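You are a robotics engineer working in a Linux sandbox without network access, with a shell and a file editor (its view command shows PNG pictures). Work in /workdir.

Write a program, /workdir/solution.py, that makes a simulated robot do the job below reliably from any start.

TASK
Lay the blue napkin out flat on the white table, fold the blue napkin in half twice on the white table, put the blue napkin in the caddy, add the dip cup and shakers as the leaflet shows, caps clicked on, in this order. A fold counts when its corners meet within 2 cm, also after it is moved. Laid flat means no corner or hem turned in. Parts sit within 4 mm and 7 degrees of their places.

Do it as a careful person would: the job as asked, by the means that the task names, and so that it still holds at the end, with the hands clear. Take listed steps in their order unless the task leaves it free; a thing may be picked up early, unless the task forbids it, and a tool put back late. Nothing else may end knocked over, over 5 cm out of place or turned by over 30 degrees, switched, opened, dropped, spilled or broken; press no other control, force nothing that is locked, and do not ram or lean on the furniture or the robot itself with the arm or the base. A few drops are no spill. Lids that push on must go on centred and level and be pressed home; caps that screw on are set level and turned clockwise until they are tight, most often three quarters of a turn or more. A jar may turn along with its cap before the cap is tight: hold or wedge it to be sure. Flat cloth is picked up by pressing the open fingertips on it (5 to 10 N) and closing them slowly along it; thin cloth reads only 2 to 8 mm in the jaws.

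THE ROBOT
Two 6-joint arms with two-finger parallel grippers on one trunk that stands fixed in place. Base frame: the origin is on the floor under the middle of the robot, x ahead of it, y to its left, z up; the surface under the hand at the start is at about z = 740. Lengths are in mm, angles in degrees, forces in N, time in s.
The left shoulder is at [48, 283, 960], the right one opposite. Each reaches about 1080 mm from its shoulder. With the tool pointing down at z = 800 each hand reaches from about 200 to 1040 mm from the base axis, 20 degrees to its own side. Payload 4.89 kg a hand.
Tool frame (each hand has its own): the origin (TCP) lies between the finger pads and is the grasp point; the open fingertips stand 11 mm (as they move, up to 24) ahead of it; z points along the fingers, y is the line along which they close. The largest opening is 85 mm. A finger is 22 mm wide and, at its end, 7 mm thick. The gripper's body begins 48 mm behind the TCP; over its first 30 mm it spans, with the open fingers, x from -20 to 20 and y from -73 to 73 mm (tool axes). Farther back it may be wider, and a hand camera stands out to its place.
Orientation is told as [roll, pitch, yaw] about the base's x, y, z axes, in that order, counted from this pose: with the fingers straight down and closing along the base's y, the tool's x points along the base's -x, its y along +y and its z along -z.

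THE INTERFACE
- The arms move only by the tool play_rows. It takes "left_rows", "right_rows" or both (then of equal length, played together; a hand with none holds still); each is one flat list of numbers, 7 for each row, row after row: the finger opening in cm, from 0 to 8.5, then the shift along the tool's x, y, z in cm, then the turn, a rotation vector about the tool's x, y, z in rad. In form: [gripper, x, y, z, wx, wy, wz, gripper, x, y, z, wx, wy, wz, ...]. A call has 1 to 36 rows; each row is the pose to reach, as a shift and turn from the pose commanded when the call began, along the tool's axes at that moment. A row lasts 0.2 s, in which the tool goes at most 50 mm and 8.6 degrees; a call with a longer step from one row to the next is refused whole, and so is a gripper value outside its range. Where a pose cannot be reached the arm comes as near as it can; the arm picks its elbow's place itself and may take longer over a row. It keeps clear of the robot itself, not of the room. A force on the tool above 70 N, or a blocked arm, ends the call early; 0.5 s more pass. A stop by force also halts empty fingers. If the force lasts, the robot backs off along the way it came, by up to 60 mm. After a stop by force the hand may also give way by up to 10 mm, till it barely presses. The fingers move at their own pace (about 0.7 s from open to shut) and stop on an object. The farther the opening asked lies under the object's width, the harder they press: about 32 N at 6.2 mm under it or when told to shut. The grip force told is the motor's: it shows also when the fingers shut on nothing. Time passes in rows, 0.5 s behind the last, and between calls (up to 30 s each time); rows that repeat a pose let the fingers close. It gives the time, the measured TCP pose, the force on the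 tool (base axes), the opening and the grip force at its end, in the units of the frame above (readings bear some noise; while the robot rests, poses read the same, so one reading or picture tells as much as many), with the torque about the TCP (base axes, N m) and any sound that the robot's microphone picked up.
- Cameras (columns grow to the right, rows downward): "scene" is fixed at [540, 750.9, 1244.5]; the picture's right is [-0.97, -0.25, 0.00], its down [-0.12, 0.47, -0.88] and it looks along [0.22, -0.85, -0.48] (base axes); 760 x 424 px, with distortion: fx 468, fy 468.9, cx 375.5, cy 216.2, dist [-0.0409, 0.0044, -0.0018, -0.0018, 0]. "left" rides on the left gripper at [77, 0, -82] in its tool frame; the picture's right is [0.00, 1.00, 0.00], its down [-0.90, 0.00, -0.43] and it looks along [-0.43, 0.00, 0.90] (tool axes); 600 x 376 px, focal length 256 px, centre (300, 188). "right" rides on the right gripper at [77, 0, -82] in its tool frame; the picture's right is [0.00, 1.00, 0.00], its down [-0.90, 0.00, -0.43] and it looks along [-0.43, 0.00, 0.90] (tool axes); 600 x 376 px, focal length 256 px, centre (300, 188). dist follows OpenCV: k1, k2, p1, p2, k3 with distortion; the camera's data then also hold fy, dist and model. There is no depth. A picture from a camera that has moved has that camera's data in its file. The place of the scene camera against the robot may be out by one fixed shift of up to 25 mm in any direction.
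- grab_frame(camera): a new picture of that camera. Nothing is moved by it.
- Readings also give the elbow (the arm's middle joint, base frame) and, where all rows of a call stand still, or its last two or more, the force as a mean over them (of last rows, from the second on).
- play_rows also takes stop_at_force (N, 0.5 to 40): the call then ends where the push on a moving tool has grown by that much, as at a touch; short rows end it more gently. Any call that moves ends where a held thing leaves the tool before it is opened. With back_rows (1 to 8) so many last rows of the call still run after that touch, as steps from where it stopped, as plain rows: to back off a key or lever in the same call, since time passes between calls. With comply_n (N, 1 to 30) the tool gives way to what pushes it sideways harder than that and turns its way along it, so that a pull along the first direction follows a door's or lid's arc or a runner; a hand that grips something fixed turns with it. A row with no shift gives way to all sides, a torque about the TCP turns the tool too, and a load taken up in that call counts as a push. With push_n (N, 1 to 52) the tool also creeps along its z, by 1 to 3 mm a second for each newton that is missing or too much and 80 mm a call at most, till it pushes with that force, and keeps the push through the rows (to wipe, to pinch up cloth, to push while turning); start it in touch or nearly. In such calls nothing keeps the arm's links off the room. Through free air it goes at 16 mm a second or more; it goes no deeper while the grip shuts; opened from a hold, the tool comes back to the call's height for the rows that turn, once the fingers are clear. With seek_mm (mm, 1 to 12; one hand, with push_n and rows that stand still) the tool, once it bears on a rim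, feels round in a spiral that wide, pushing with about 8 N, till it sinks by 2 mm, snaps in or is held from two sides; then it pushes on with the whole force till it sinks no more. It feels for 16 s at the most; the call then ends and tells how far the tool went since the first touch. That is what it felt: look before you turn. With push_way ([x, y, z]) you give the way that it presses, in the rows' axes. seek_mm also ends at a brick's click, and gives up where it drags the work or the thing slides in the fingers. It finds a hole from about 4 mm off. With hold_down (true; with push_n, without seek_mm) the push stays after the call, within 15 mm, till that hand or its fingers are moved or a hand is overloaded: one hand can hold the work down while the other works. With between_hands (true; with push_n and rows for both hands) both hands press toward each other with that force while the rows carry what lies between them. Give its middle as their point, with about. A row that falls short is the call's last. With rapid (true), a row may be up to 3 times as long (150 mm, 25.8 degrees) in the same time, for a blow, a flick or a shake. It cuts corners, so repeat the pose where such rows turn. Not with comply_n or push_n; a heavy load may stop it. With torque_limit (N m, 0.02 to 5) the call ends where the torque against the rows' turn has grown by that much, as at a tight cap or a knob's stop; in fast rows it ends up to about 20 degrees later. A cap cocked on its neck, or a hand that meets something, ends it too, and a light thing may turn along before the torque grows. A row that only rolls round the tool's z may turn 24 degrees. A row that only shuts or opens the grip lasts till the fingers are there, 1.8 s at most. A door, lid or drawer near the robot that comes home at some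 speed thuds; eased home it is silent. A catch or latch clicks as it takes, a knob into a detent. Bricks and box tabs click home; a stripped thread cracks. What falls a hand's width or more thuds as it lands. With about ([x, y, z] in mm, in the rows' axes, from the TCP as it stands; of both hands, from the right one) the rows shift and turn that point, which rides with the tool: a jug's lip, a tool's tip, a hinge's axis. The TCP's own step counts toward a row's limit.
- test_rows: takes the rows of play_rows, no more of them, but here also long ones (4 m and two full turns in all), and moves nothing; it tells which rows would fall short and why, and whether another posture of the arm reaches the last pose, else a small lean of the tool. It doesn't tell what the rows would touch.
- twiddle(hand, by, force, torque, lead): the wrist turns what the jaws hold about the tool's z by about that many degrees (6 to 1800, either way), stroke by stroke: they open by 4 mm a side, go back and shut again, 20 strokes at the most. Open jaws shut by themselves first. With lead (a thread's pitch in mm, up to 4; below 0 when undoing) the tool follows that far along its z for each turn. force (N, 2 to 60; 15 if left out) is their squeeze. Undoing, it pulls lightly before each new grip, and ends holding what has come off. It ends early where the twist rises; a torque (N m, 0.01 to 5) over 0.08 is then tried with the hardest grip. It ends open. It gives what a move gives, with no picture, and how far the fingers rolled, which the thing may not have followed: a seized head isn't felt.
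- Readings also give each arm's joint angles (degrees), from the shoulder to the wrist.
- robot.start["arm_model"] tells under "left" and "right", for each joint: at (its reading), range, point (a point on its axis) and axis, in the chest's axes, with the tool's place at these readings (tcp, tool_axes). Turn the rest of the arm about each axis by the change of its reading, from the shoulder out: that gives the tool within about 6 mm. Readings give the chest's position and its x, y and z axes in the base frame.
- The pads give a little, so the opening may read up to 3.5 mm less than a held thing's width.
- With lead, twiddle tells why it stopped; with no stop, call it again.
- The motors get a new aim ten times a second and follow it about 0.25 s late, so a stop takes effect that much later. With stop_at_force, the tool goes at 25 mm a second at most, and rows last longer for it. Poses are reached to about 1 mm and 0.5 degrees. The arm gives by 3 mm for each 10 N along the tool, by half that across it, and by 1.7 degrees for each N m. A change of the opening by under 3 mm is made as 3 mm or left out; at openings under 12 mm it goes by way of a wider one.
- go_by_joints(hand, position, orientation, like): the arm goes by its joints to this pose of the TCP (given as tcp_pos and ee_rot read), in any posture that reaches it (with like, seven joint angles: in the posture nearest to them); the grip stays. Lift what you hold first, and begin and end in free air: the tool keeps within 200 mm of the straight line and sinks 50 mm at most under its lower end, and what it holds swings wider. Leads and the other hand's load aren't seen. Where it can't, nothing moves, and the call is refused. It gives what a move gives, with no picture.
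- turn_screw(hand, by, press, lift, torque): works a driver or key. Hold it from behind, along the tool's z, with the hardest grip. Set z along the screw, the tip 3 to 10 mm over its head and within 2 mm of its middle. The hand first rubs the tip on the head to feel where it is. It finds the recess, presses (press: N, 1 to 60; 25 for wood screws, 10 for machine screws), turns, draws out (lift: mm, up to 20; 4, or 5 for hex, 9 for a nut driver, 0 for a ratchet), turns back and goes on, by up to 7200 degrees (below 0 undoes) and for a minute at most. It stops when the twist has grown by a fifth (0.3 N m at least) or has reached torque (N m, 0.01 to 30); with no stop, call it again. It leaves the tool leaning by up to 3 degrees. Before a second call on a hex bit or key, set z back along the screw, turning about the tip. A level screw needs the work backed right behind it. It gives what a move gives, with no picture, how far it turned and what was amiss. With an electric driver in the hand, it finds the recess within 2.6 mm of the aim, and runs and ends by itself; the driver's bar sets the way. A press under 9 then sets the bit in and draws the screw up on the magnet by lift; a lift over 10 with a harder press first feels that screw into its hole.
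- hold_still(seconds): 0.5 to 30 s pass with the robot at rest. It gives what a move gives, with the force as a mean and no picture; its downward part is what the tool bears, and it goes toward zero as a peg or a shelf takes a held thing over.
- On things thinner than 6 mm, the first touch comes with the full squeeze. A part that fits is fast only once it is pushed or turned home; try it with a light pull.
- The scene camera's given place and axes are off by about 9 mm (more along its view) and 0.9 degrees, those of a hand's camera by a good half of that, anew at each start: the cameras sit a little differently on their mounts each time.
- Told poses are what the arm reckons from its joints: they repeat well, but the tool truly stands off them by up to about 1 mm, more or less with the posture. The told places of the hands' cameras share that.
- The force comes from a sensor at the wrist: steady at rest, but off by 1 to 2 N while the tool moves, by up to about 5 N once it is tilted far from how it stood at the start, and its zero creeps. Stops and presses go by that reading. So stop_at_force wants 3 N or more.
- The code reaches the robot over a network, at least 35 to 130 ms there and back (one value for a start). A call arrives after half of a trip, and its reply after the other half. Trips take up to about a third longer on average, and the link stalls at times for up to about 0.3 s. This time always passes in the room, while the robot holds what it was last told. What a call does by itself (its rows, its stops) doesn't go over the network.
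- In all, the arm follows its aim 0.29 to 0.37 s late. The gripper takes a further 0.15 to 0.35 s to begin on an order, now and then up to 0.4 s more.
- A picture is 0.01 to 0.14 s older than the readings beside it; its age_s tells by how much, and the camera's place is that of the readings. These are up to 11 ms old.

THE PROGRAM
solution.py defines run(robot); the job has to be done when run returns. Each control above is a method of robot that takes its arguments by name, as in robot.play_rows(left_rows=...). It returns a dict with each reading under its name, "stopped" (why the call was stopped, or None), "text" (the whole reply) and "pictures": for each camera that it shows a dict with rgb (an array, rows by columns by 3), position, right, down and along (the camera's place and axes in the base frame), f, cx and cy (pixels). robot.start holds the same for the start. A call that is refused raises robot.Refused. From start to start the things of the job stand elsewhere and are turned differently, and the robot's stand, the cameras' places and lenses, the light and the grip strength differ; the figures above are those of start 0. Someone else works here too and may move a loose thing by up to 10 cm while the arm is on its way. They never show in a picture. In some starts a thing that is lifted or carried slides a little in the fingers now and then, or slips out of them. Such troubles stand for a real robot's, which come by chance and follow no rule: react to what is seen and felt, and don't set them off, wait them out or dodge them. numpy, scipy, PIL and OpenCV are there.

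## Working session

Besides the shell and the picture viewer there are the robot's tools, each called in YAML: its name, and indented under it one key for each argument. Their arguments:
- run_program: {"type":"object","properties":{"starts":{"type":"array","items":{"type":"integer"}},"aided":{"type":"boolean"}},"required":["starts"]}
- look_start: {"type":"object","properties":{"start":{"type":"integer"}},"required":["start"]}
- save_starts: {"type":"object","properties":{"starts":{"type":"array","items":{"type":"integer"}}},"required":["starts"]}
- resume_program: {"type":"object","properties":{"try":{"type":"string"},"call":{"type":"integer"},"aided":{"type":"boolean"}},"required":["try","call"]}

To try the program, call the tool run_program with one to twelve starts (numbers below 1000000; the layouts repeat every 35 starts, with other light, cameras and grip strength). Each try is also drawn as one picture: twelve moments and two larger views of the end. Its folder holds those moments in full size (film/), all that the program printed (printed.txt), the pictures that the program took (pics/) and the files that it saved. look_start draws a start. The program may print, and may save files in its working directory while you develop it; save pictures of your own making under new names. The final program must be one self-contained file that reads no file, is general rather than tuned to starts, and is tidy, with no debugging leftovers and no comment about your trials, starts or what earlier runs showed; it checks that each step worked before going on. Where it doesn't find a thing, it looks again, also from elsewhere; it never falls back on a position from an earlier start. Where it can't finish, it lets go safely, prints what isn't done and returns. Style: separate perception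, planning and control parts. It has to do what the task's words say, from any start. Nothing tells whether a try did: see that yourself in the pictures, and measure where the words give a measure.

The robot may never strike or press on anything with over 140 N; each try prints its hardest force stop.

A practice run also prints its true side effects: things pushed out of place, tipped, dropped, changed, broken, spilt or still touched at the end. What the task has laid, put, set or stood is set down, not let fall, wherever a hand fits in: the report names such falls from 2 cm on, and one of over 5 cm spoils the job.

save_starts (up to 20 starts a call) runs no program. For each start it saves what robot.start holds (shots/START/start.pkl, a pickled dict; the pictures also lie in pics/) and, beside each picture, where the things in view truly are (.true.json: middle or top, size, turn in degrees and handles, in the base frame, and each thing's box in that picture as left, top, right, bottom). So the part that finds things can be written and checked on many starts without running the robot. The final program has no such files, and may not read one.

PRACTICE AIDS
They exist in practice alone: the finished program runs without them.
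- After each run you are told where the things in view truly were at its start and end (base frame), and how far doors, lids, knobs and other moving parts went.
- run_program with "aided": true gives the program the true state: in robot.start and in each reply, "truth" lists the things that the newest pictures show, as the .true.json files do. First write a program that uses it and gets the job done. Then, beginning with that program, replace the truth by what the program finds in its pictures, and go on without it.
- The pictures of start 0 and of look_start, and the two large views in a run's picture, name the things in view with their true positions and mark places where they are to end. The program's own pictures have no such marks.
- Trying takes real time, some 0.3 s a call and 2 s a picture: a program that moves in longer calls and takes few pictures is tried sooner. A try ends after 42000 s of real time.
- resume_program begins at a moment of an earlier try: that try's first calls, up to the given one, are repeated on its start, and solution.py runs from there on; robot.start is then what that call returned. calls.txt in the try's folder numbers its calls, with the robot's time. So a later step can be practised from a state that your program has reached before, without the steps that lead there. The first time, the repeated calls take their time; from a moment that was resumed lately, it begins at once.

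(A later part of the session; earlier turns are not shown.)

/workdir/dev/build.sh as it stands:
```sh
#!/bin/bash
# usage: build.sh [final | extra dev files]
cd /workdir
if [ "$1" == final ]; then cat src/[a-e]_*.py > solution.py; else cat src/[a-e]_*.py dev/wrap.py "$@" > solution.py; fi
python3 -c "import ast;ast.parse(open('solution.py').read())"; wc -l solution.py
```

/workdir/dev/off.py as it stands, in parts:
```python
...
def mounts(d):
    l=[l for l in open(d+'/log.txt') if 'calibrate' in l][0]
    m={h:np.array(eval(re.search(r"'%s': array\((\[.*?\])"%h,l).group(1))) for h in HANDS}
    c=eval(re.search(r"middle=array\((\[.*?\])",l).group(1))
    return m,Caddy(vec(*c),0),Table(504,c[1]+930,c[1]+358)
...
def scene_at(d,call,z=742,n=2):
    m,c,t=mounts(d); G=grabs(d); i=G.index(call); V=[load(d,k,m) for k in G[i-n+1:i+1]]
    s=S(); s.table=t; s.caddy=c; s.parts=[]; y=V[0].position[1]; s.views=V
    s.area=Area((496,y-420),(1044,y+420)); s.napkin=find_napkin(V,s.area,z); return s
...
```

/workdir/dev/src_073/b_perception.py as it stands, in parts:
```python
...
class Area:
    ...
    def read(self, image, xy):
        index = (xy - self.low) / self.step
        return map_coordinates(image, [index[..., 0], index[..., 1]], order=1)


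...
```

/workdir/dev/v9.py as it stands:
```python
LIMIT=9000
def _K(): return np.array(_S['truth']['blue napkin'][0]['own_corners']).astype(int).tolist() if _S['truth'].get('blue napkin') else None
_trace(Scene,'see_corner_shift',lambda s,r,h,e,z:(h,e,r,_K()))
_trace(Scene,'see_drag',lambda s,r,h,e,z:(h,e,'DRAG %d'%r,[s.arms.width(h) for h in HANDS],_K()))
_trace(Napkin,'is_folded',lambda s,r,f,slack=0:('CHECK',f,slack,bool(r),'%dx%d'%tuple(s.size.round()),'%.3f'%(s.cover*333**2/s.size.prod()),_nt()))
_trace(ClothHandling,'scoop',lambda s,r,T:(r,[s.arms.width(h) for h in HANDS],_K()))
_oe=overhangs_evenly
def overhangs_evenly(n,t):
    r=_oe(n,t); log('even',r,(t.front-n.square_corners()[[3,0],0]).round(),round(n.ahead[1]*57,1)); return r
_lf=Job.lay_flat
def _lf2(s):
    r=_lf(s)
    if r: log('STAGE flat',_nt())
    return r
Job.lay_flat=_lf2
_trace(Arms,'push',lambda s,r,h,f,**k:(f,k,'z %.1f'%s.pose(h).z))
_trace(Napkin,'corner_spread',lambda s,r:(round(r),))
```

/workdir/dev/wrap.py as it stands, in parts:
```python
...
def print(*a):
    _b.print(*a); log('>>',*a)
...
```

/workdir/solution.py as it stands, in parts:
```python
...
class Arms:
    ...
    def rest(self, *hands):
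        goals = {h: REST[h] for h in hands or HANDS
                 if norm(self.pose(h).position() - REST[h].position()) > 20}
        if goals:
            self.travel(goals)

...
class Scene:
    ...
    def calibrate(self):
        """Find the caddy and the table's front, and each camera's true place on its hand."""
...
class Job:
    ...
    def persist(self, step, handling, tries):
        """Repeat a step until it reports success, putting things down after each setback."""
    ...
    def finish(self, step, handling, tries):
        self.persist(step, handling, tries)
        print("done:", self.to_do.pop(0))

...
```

run_program:
  starts: [250,251,252,253,254,255,256,257,258,259,260,261]

```text
start 250: the program ran to its end; ended at 1048 s after 525 calls; force stops 0; side effects: none; picture: runs/073_start250/film.png
truly, at the start (base frame, mm): blue napkin middle [845.0, 195.0, 759.0], its own corners [[778.0, 222.0, 741.0], [757.0, 139.0, 755.0], [910.0, 252.0, 776.0], [819.0, 252.0, 741.0]], 20% lying open; white table top [820.0, -105.0, 740.0], turned 0.0 degrees; caddy top [657.0, -415.0, 745.0], turned -90.0 degrees; salt shaker middle [585.0, 295.0, 775.0], turned 124.0 degrees; pepper shaker middle [657.0, 178.0, 775.0], turned 159.0 degrees; dip cup middle [568.0, 129.0, 762.0], turned 31.0 degrees; shaker cap middle [746.0, 319.0, 748.0], turned 68.0 degrees; shaker cap middle [668.0, 301.0, 748.0], turned -167.0 degrees; caddy middle [689.0, -415.0, 754.0], turned -90.0 degrees
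truly, at the end (base frame, mm): blue napkin middle [657.0, -414.0, 748.0], its own corners [[574.0, -491.0, 747.0], [575.0, -494.0, 746.0], [576.0, -493.0, 749.0], [579.0, -494.0, 747.0]], 25% lying open; white table top [820.0, -105.0, 740.0], turned 0.0 degrees; caddy top [657.0, -415.0, 745.0], turned -90.0 degrees; salt shaker middle [797.0, -341.0, 783.0], turned 125.0 degrees; pepper shaker middle [798.0, -488.0, 783.0], turned 165.0 degrees; dip cup middle [797.0, -414.0, 770.0], turned 31.0 degrees; shaker cap middle [798.0, -488.0, 816.0], turned 68.0 degrees; shaker cap middle [797.0, -341.0, 816.0], turned -170.0 degrees; caddy middle [689.0, -415.0, 754.0], turned -90.0 degrees
trying again: stopped in row 16 (right hand): the held thing left the tool; the commanded pose is now the measured one
done: the napkin folded in the caddy
done: the dip cup seated
done: the salt shaker seated
trying again: the pepper shaker is no longer where it was seen
done: the pepper shaker seated
done: the cap on the salt shaker
done: the cap on the pepper shaker

start 251: the program ran to its end; ended at 2663 s after 1141 calls; force stops 0; side effects: none; picture: runs/073_start251/film.png
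truly, at the start (base frame, mm): blue napkin middle [883.0, 245.0, 757.0], its own corners [[799.0, 280.0, 741.0], [804.0, 189.0, 755.0], [992.0, 223.0, 741.0], [925.0, 349.0, 741.0]], 23% lying open; white table top [820.0, -55.0, 740.0], turned 0.0 degrees; caddy top [657.0, -365.0, 745.0], turned -90.0 degrees; salt shaker middle [640.0, 305.0, 775.0], turned 58.0 degrees; pepper shaker middle [625.0, 385.0, 775.0], turned 33.0 degrees; dip cup middle [728.0, 316.0, 762.0], turned 123.0 degrees; shaker cap middle [590.0, 135.0, 748.0], turned -1.0 degrees; shaker cap middle [760.0, 431.0, 748.0], turned -66.0 degrees; caddy middle [689.0, -365.0, 754.0], turned -90.0 degrees
truly, at the end (base frame, mm): blue napkin middle [656.0, -367.0, 748.0], its own corners [[583.0, -451.0, 748.0], [577.0, -444.0, 754.0], [576.0, -447.0, 751.0], [576.0, -444.0, 746.0]], 25% lying open; white table top [820.0, -55.0, 740.0], turned 0.0 degrees; caddy top [657.0, -365.0, 745.0], turned -90.0 degrees; salt shaker middle [798.0, -291.0, 783.0], turned 60.0 degrees; pepper shaker middle [798.0, -439.0, 783.0], turned 34.0 degrees; dip cup middle [798.0, -365.0, 770.0], turned 123.0 degrees; shaker cap middle [798.0, -439.0, 816.0], turned 10.0 degrees; shaker cap middle [798.0, -291.0, 816.0], turned -71.0 degrees; caddy middle [689.0, -365.0, 754.0], turned -90.0 degrees
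trying again: the folds have come apart
trying again: the right hand pinched no cloth
trying again: the right hand pinched no cloth
trying again: the right hand pinched no cloth
trying again: the right hand pinched no cloth
trying again: the right hand pinched no cloth
trying again: the right hand pinched no cloth
trying again: the right hand pinched no cloth
trying again: the right hand pinched no cloth
trying again: the folds have come apart
done: the napkin folded in the caddy
done: the dip cup seated
done: the salt shaker seated
done: the pepper shaker seated
done: the cap on the salt shaker
trying again: the shaker cap is not in the fingers
done: the cap on the pepper shaker

start 252: the program ran to its end; ended at 981 s after 475 calls; force stops 0; side effects: none; picture: runs/073_start252/film.png
truly, at the start (base frame, mm): blue napkin middle [855.0, 162.0, 758.0], its own corners [[762.0, 220.0, 741.0], [758.0, 122.0, 744.0], [927.0, 119.0, 744.0], [933.0, 250.0, 741.0]], 22% lying open; white table top [820.0, -105.0, 740.0], turned 0.0 degrees; caddy top [657.0, -415.0, 745.0], turned -90.0 degrees; salt shaker middle [744.0, 384.0, 775.0], turned -15.0 degrees; pepper shaker middle [643.0, 82.0, 775.0], turned -155.0 degrees; dip cup middle [581.0, 405.0, 762.0], turned -1.0 degrees; shaker cap middle [618.0, -35.0, 748.0], turned -106.0 degrees; shaker cap middle [759.0, 447.0, 748.0], turned 0.0 degrees; caddy middle [689.0, -415.0, 754.0], turned -90.0 degrees; caddy leaflet middle [1003.0, -124.0, 873.0], turned -93.0 degrees
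truly, at the end (base frame, mm): blue napkin middle [656.0, -414.0, 748.0], its own corners [[576.0, -492.0, 749.0], [577.0, -494.0, 749.0], [577.0, -493.0, 750.0], [580.0, -494.0, 746.0]], 25% lying open; white table top [820.0, -105.0, 740.0], turned 0.0 degrees; caddy top [657.0, -415.0, 745.0], turned -90.0 degrees; salt shaker middle [797.0, -342.0, 783.0], turned -16.0 degrees; pepper shaker middle [798.0, -489.0, 783.0], turned -155.0 degrees; dip cup middle [797.0, -415.0, 770.0], turned 0.0 degrees; shaker cap middle [797.0, -342.0, 816.0], turned -105.0 degrees; shaker cap middle [798.0, -489.0, 816.0], turned -6.0 degrees; caddy middle [689.0, -415.0, 754.0], turned -90.0 degrees
done: the napkin folded in the caddy
done: the dip cup seated
done: the salt shaker seated
done: the pepper shaker seated
done: the cap on the salt shaker
trying again: stopped in row 5 (left hand): the held thing left the tool; the commanded pose is now the measured one
done: the cap on the pepper shaker

start 253: the program ran to its end; ended at 1164 s after 559 calls; force stops 0; side effects: none; picture: runs/073_start253/film.png
truly, at the start (base frame, mm): blue napkin middle [843.0, 373.0, 758.0], its own corners [[734.0, 383.0, 740.0], [791.0, 288.0, 741.0], [943.0, 345.0, 741.0], [868.0, 487.0, 741.0]], 23% lying open; white table top [820.0, 45.0, 740.0], turned 0.0 degrees; caddy top [657.0, -265.0, 745.0], turned -90.0 degrees; salt shaker middle [687.0, 131.0, 775.0], turned -47.0 degrees; pepper shaker middle [648.0, 309.0, 775.0], turned 49.0 degrees; dip cup middle [665.0, 394.0, 762.0], turned -34.0 degrees; shaker cap middle [691.0, 495.0, 748.0], turned 19.0 degrees; shaker cap middle [534.0, 457.0, 748.0], turned -68.0 degrees; caddy middle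 [689.0, -265.0, 754.0], turned -90.0 degrees
truly, at the end (base frame, mm): blue napkin middle [657.0, -263.0, 748.0], its own corners [[576.0, -181.0, 747.0], [576.0, -185.0, 748.0], [578.0, -191.0, 747.0], [577.0, -187.0, 746.0]], 26% lying open; white table top [820.0, 45.0, 740.0], turned 0.0 degrees; caddy top [656.0, -264.0, 745.0], turned -90.0 degrees; salt shaker middle [797.0, -190.0, 783.0], turned -43.0 degrees; pepper shaker middle [797.0, -338.0, 783.0], turned 48.0 degrees; dip cup middle [797.0, -263.0, 770.0], turned -34.0 degrees; shaker cap middle [797.0, -338.0, 816.0], turned 18.0 degrees; shaker cap middle [797.0, -190.0, 816.0], turned -71.0 degrees; caddy middle [688.0, -264.0, 754.0], turned -90.0 degrees
done: the napkin folded in the caddy
done: the dip cup seated
trying again: the salt shaker did not go in
done: the salt shaker seated
done: the pepper shaker seated
done: the cap on the salt shaker
done: the cap on the pepper shaker

start 254: the program ran to its end; ended at 3524 s after 1590 calls; force stops 0; side effects: none; picture: runs/073_start254/film.png
truly, at the start (base frame, mm): blue napkin middle [872.0, 252.0, 757.0], its own corners [[769.0, 263.0, 741.0], [804.0, 175.0, 751.0], [955.0, 195.0, 741.0], [871.0, 359.0, 741.0]], 24% lying open; white table top [820.0, -55.0, 740.0], turned 0.0 degrees; caddy top [657.0, -365.0, 745.0], turned -90.0 degrees; salt shaker middle [578.0, 218.0, 775.0], turned 131.0 degrees; pepper shaker middle [590.0, 370.0, 775.0], turned -38.0 degrees; dip cup middle [658.0, 217.0, 762.0], turned 77.0 degrees; shaker cap middle [680.0, 24.0, 748.0], turned 15.0 degrees; shaker cap middle [698.0, 353.0, 748.0], turned 104.0 degrees; caddy middle [689.0, -365.0, 754.0], turned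 -90.0 degrees
truly, at the end (base frame, mm): blue napkin middle [655.0, -367.0, 748.0], its own corners [[573.0, -450.0, 751.0], [576.0, -446.0, 755.0], [576.0, -446.0, 746.0], [576.0, -445.0, 747.0]], 26% lying open; white table top [820.0, -55.0, 740.0], turned 0.0 degrees; caddy top [657.0, -365.0, 745.0], turned -90.0 degrees; salt shaker middle [798.0, -290.0, 783.0], turned 131.0 degrees; pepper shaker middle [797.0, -439.0, 783.0], turned -39.0 degrees; dip cup middle [797.0, -365.0, 770.0], turned 77.0 degrees; shaker cap middle [797.0, -439.0, 816.0], turned 14.0 degrees; shaker cap middle [798.0, -290.0, 816.0], turned 104.0 degrees; caddy middle [689.0, -365.0, 754.0], turned -90.0 degrees
trying again: the folds have come apart
trying again: the right hand pinched no cloth
trying again: the left hand pinched no cloth
trying again: the folds have come apart
trying again: the folds have come apart
trying again: the second fold's corners do not meet
done: the napkin folded in the caddy
done: the dip cup seated
done: the salt shaker seated
done: the pepper shaker seated
done: the cap on the salt shaker
done: the cap on the pepper shaker

start 255: the program ran to its end; ended at 962 s after 485 calls; force stops 0; side effects: none; picture: runs/073_start255/film.png
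truly, at the start (base frame, mm): blue napkin middle [797.0, 195.0, 756.0], its own corners [[691.0, 247.0, 741.0], [696.0, 144.0, 741.0], [863.0, 151.0, 741.0], [845.0, 300.0, 741.0]], 23% lying open; white table top [820.0, -55.0, 740.0], turned 0.0 degrees; caddy top [657.0, -365.0, 745.0], turned -90.0 degrees; salt shaker middle [709.0, 419.0, 775.0], turned -170.0 degrees; pepper shaker middle [616.0, 208.0, 775.0], turned -40.0 degrees; dip cup middle [658.0, 280.0, 762.0], turned -16.0 degrees; shaker cap middle [629.0, 452.0, 748.0], turned 171.0 degrees; shaker cap middle [557.0, 324.0, 748.0], turned 167.0 degrees; caddy middle [689.0, -365.0, 754.0], turned -90.0 degrees; caddy leaflet middle [1006.0, -158.0, 873.0], turned -89.0 degrees
truly, at the end (base frame, mm): blue napkin middle [657.0, -362.0, 747.0], its own corners [[574.0, -443.0, 746.0], [575.0, -440.0, 747.0], [577.0, -443.0, 749.0], [575.0, -443.0, 746.0]], 25% lying open; white table top [820.0, -55.0, 740.0], turned 0.0 degrees; caddy top [657.0, -365.0, 745.0], turned -90.0 degrees; salt shaker middle [797.0, -291.0, 783.0], turned -171.0 degrees; pepper shaker middle [798.0, -439.0, 783.0], turned -39.0 degrees; dip cup middle [797.0, -366.0, 770.0], turned -16.0 degrees; shaker cap middle [798.0, -439.0, 816.0], turned 170.0 degrees; shaker cap middle [797.0, -291.0, 816.0], turned 167.0 degrees; caddy middle [689.0, -365.0, 754.0], turned -90.0 degrees
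done: the napkin folded in the caddy
done: the dip cup seated
done: the salt shaker seated
done: the pepper shaker seated
done: the cap on the salt shaker
done: the cap on the pepper shaker

start 256: the program ran to its end; ended at 1055 s after 533 calls; force stops 0; side effects: none; picture: runs/073_start256/film.png
truly, at the start (base frame, mm): blue napkin middle [859.0, 220.0, 756.0], its own corners [[752.0, 279.0, 741.0], [776.0, 166.0, 741.0], [929.0, 152.0, 741.0], [915.0, 324.0, 742.0]], 25% lying open; white table top [820.0, -55.0, 740.0], turned 0.0 degrees; caddy top [657.0, -365.0, 745.0], turned -90.0 degrees; salt shaker middle [714.0, 103.0, 775.0], turned 162.0 degrees; pepper shaker middle [724.0, 339.0, 775.0], turned -174.0 degrees; dip cup middle [580.0, 348.0, 762.0], turned -99.0 degrees; shaker cap middle [634.0, 436.0, 748.0], turned 76.0 degrees; shaker cap middle [664.0, 228.0, 748.0], turned 31.0 degrees; caddy middle [689.0, -365.0, 754.0], turned -90.0 degrees
truly, at the end (base frame, mm): blue napkin middle [656.0, -359.0, 748.0], its own corners [[578.0, -439.0, 747.0], [574.0, -435.0, 748.0], [573.0, -440.0, 748.0], [578.0, -441.0, 746.0]], 26% lying open; white table top [820.0, -55.0, 740.0], turned 0.0 degrees; caddy top [657.0, -365.0, 745.0], turned -90.0 degrees; salt shaker middle [798.0, -290.0, 783.0], turned 161.0 degrees; pepper shaker middle [798.0, -439.0, 783.0], turned -172.0 degrees; dip cup middle [798.0, -365.0, 770.0], turned -101.0 degrees; shaker cap middle [798.0, -439.0, 816.0], turned 76.0 degrees; shaker cap middle [798.0, -290.0, 816.0], turned 31.0 degrees; caddy middle [689.0, -365.0, 754.0], turned -90.0 degrees
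done: the napkin folded in the caddy
trying again: the dip cup is not in the fingers
done: the dip cup seated
done: the salt shaker seated
done: the pepper shaker seated
done: the cap on the salt shaker
done: the cap on the pepper shaker

start 257: the program ran to its end; ended at 1149 s after 551 calls; force stops 0; side effects: none; picture: runs/073_start257/film.png
truly, at the start (base frame, mm): blue napkin middle [830.0, 210.0, 758.0], its own corners [[736.0, 257.0, 741.0], [730.0, 156.0, 755.0], [926.0, 158.0, 741.0], [888.0, 310.0, 741.0]], 26% lying open; white table top [820.0, -55.0, 740.0], turned 0.0 degrees; caddy top [657.0, -365.0, 745.0], turned -90.0 degrees; salt shaker middle [794.0, 356.0, 775.0], turned 93.0 degrees; pepper shaker middle [671.0, 239.0, 775.0], turned -53.0 degrees; dip cup middle [621.0, 85.0, 762.0], turned -42.0 degrees; shaker cap middle [596.0, 250.0, 748.0], turned -22.0 degrees; shaker cap middle [568.0, 457.0, 748.0], turned 17.0 degrees; caddy middle [689.0, -365.0, 754.0], turned -90.0 degrees
truly, at the end (base frame, mm): blue napkin middle [660.0, -366.0, 748.0], its own corners [[575.0, -443.0, 750.0], [576.0, -440.0, 746.0], [582.0, -446.0, 746.0], [580.0, -439.0, 761.0]], 26% lying open; white table top [820.0, -55.0, 740.0], turned 0.0 degrees; caddy top [657.0, -365.0, 745.0], turned -90.0 degrees; salt shaker middle [798.0, -291.0, 783.0], turned 93.0 degrees; pepper shaker middle [798.0, -439.0, 783.0], turned -53.0 degrees; dip cup middle [798.0, -365.0, 770.0], turned -46.0 degrees; shaker cap middle [798.0, -291.0, 816.0], turned -25.0 degrees; shaker cap middle [798.0, -439.0, 816.0], turned 9.0 degrees; caddy middle [689.0, -365.0, 754.0], turned -90.0 degrees
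trying again: the right hand pinched no cloth
done: the napkin folded in the caddy
done: the dip cup seated
done: the salt shaker seated
done: the pepper shaker seated
trying again: stopped in row 9 (left hand): the held thing left the tool; the commanded pose is now the measured one
done: the cap on the salt shaker
trying again: stopped in row 19 (left hand): the held thing left the tool; the commanded pose is now the measured one
done: the cap on the pepper shaker

start 258: the program ran to its end; ended at 1898 s after 854 calls; force stops 0; side effects: none; picture: runs/073_start258/film.png
truly, at the start (base frame, mm): blue napkin middle [885.0, 180.0, 757.0], its own corners [[794.0, 221.0, 741.0], [781.0, 131.0, 741.0], [1001.0, 177.0, 741.0], [981.0, 273.0, 741.0]], 24% lying open; white table top [820.0, -105.0, 740.0], turned 0.0 degrees; caddy top [657.0, -415.0, 745.0], turned -90.0 degrees; salt shaker middle [721.0, 399.0, 775.0], turned -64.0 degrees; pepper shaker middle [915.0, 354.0, 775.0], turned -24.0 degrees; dip cup middle [777.0, 311.0, 762.0], turned -147.0 degrees; shaker cap middle [558.0, 268.0, 748.0], turned 41.0 degrees; shaker cap middle [604.0, 119.0, 748.0], turned -138.0 degrees
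truly, at the end (base frame, mm): blue napkin middle [658.0, -416.0, 749.0], its own corners [[576.0, -496.0, 752.0], [575.0, -490.0, 750.0], [584.0, -498.0, 746.0], [575.0, -495.0, 753.0]], 25% lying open; white table top [820.0, -105.0, 740.0], turned 0.0 degrees; caddy top [657.0, -415.0, 745.0], turned -90.0 degrees; salt shaker middle [797.0, -341.0, 783.0], turned -65.0 degrees; pepper shaker middle [797.0, -489.0, 783.0], turned -24.0 degrees; dip cup middle [796.0, -415.0, 770.0], turned -146.0 degrees; shaker cap middle [797.0, -489.0, 816.0], turned 41.0 degrees; shaker cap middle [797.0, -341.0, 816.0], turned -135.0 degrees; caddy middle [689.0, -415.0, 754.0], turned -90.0 degrees
trying again: the shaker cap is not in the fingers
trying again: the folds have come apart
trying again: the right hand pinched no cloth
done: the napkin folded in the caddy
done: the dip cup seated
done: the salt shaker seated
done: the pepper shaker seated
done: the cap on the salt shaker
done: the cap on the pepper shaker

start 259: the program ran to its end; ended at 1111 s after 552 calls; force stops 0; side effects: none; picture: runs/073_start259/film.png
truly, at the start (base frame, mm): blue napkin middle [822.0, 139.0, 758.0], its own corners [[711.0, 189.0, 741.0], [755.0, 73.0, 748.0], [874.0, 129.0, 774.0], [871.0, 250.0, 741.0]], 22% lying open; white table top [820.0, -155.0, 740.0], turned 0.0 degrees; caddy top [657.0, -465.0, 745.0], turned -90.0 degrees; salt shaker middle [651.0, 403.0, 775.0], turned 18.0 degrees; pepper shaker middle [728.0, 224.0, 775.0], turned -52.0 degrees; dip cup middle [671.0, 292.0, 762.0], turned 97.0 degrees; shaker cap middle [589.0, 347.0, 748.0], turned -96.0 degrees; shaker cap middle [697.0, 22.0, 748.0], turned -30.0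 degrees; caddy middle [689.0, -465.0, 754.0], turned -90.0 degrees
truly, at the end (base frame, mm): blue napkin middle [658.0, -466.0, 748.0], its own corners [[580.0, -546.0, 746.0], [577.0, -538.0, 748.0], [573.0, -541.0, 746.0], [579.0, -546.0, 746.0]], 25% lying open; white table top [820.0, -155.0, 740.0], turned 0.0 degrees; caddy top [657.0, -465.0, 745.0], turned -90.0 degrees; salt shaker middle [798.0, -391.0, 783.0], turned 18.0 degrees; pepper shaker middle [798.0, -539.0, 783.0], turned -53.0 degrees; dip cup middle [797.0, -464.0, 770.0], turned 98.0 degrees; shaker cap middle [798.0, -539.0, 816.0], turned -96.0 degrees; shaker cap middle [798.0, -391.0, 816.0], turned -28.0 degrees; caddy middle [689.0, -465.0, 754.0], turned -90.0 degrees
done: the napkin folded in the caddy
done: the dip cup seated
done: the salt shaker seated
done: the pepper shaker seated
trying again: stopped in row 30 (right hand): the held thing left the tool; the commanded pose is now the measured one
done: the cap on the salt shaker
trying again: stopped in row 10 (right hand): the held thing left the tool; the commanded pose is now the measured one
done: the cap on the pepper shaker

start 260: the program ran to its end; ended at 1319 s after 620 calls; force stops 0; side effects: none; picture: runs/073_start260/film.png
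truly, at the start (base frame, mm): blue napkin middle [830.0, 260.0, 758.0], its own corners [[736.0, 307.0, 741.0], [730.0, 206.0, 755.0], [926.0, 208.0, 741.0], [888.0, 360.0, 741.0]], 26% lying open; white table top [820.0, -5.0, 740.0], turned 0.0 degrees; caddy top [657.0, -315.0, 745.0], turned -90.0 degrees; salt shaker middle [729.0, 132.0, 775.0], turned 12.0 degrees; pepper shaker middle [610.0, 223.0, 775.0], turned -84.0 degrees; dip cup middle [633.0, 431.0, 762.0], turned 11.0 degrees; shaker cap middle [911.0, 399.0, 748.0], turned -161.0 degrees; shaker cap middle [640.0, 321.0, 748.0], turned -174.0 degrees; caddy middle [689.0, -315.0, 754.0], turned -90.0 degrees
truly, at the end (base frame, mm): blue napkin middle [654.0, -313.0, 748.0], its own corners [[575.0, -232.0, 749.0], [574.0, -235.0, 752.0], [577.0, -231.0, 753.0], [574.0, -233.0, 748.0]], 25% lying open; white table top [820.0, -5.0, 740.0], turned 0.0 degrees; caddy top [657.0, -315.0, 745.0], turned -90.0 degrees; salt shaker middle [797.0, -240.0, 783.0], turned 1.0 degrees; pepper shaker middle [798.0, -390.0, 783.0], turned -83.0 degrees; dip cup middle [797.0, -315.0, 770.0], turned 11.0 degrees; shaker cap middle [798.0, -390.0, 816.0], turned -164.0 degrees; shaker cap middle [797.0, -240.0, 816.0], turned -174.0 degrees; caddy middle [689.0, -315.0, 754.0], turned -90.0 degrees
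trying again: the salt shaker is not in the fingers
trying again: the right hand pinched no cloth
trying again: stopped in row 7 (right hand): the held thing left the tool; the commanded pose is now the measured one
trying again: the left hand pinched no cloth
done: the napkin folded in the caddy
done: the dip cup seated
done: the salt shaker seated
done: the pepper shaker seated
done: the cap on the salt shaker
done: the cap on the pepper shaker

start 261: the program ran to its end; ended at 6306 s after 2897 calls; force stops 0; side effects: none; picture: runs/073_start261/film.png
truly, at the start (base frame, mm): blue napkin middle [798.0, 276.0, 760.0], its own corners [[702.0, 318.0, 741.0], [736.0, 210.0, 742.0], [832.0, 316.0, 781.0], [831.0, 375.0, 741.0]], 21% lying open; white table top [820.0, -5.0, 740.0], turned 0.0 degrees; caddy top [657.0, -315.0, 745.0], turned -90.0 degrees; salt shaker middle [629.0, 223.0, 775.0], turned -9.0 degrees; pepper shaker middle [655.0, 430.0, 775.0], turned -70.0 degrees; dip cup middle [880.0, 410.0, 762.0], turned 117.0 degrees; shaker cap middle [656.0, 329.0, 748.0], turned 29.0 degrees; shaker cap middle [727.0, 389.0, 748.0], turned 155.0 degrees; caddy middle [689.0, -315.0, 754.0], turned -90.0 degrees; caddy leaflet middle [955.0, -138.0, 873.0], turned -91.0 degrees
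truly, at the end (base frame, mm): blue napkin middle [658.0, -311.0, 748.0], its own corners [[574.0, -234.0, 750.0], [575.0, -231.0, 751.0], [576.0, -232.0, 754.0], [584.0, -232.0, 746.0]], 26% lying open; white table top [820.0, -5.0, 740.0], turned 0.0 degrees; caddy top [657.0, -315.0, 745.0], turned -90.0 degrees; salt shaker middle [798.0, -241.0, 783.0], turned -9.0 degrees; pepper shaker middle [798.0, -390.0, 783.0], turned -71.0 degrees; dip cup middle [797.0, -315.0, 770.0], turned 117.0 degrees; shaker cap middle [798.0, -241.0, 816.0], turned 30.0 degrees; shaker cap middle [798.0, -390.0, 816.0], turned 155.0 degrees; caddy middle [689.0, -315.0, 754.0], turned -90.0 degrees
trying again: the first fold's corners do not meet
trying again: the first fold's corners do not meet
trying again: the first fold's corners do not meet
trying again: the first fold's corners do not meet
trying again: the first fold's corners do not meet
trying again: the second fold's corners do not meet
trying again: the first fold's corners do not meet
done: the napkin folded in the caddy
done: the dip cup seated
done: the salt shaker seated
trying again: the pepper shaker did not go in
done: the pepper shaker seated
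done: the cap on the salt shaker
done: the cap on the pepper shaker
```

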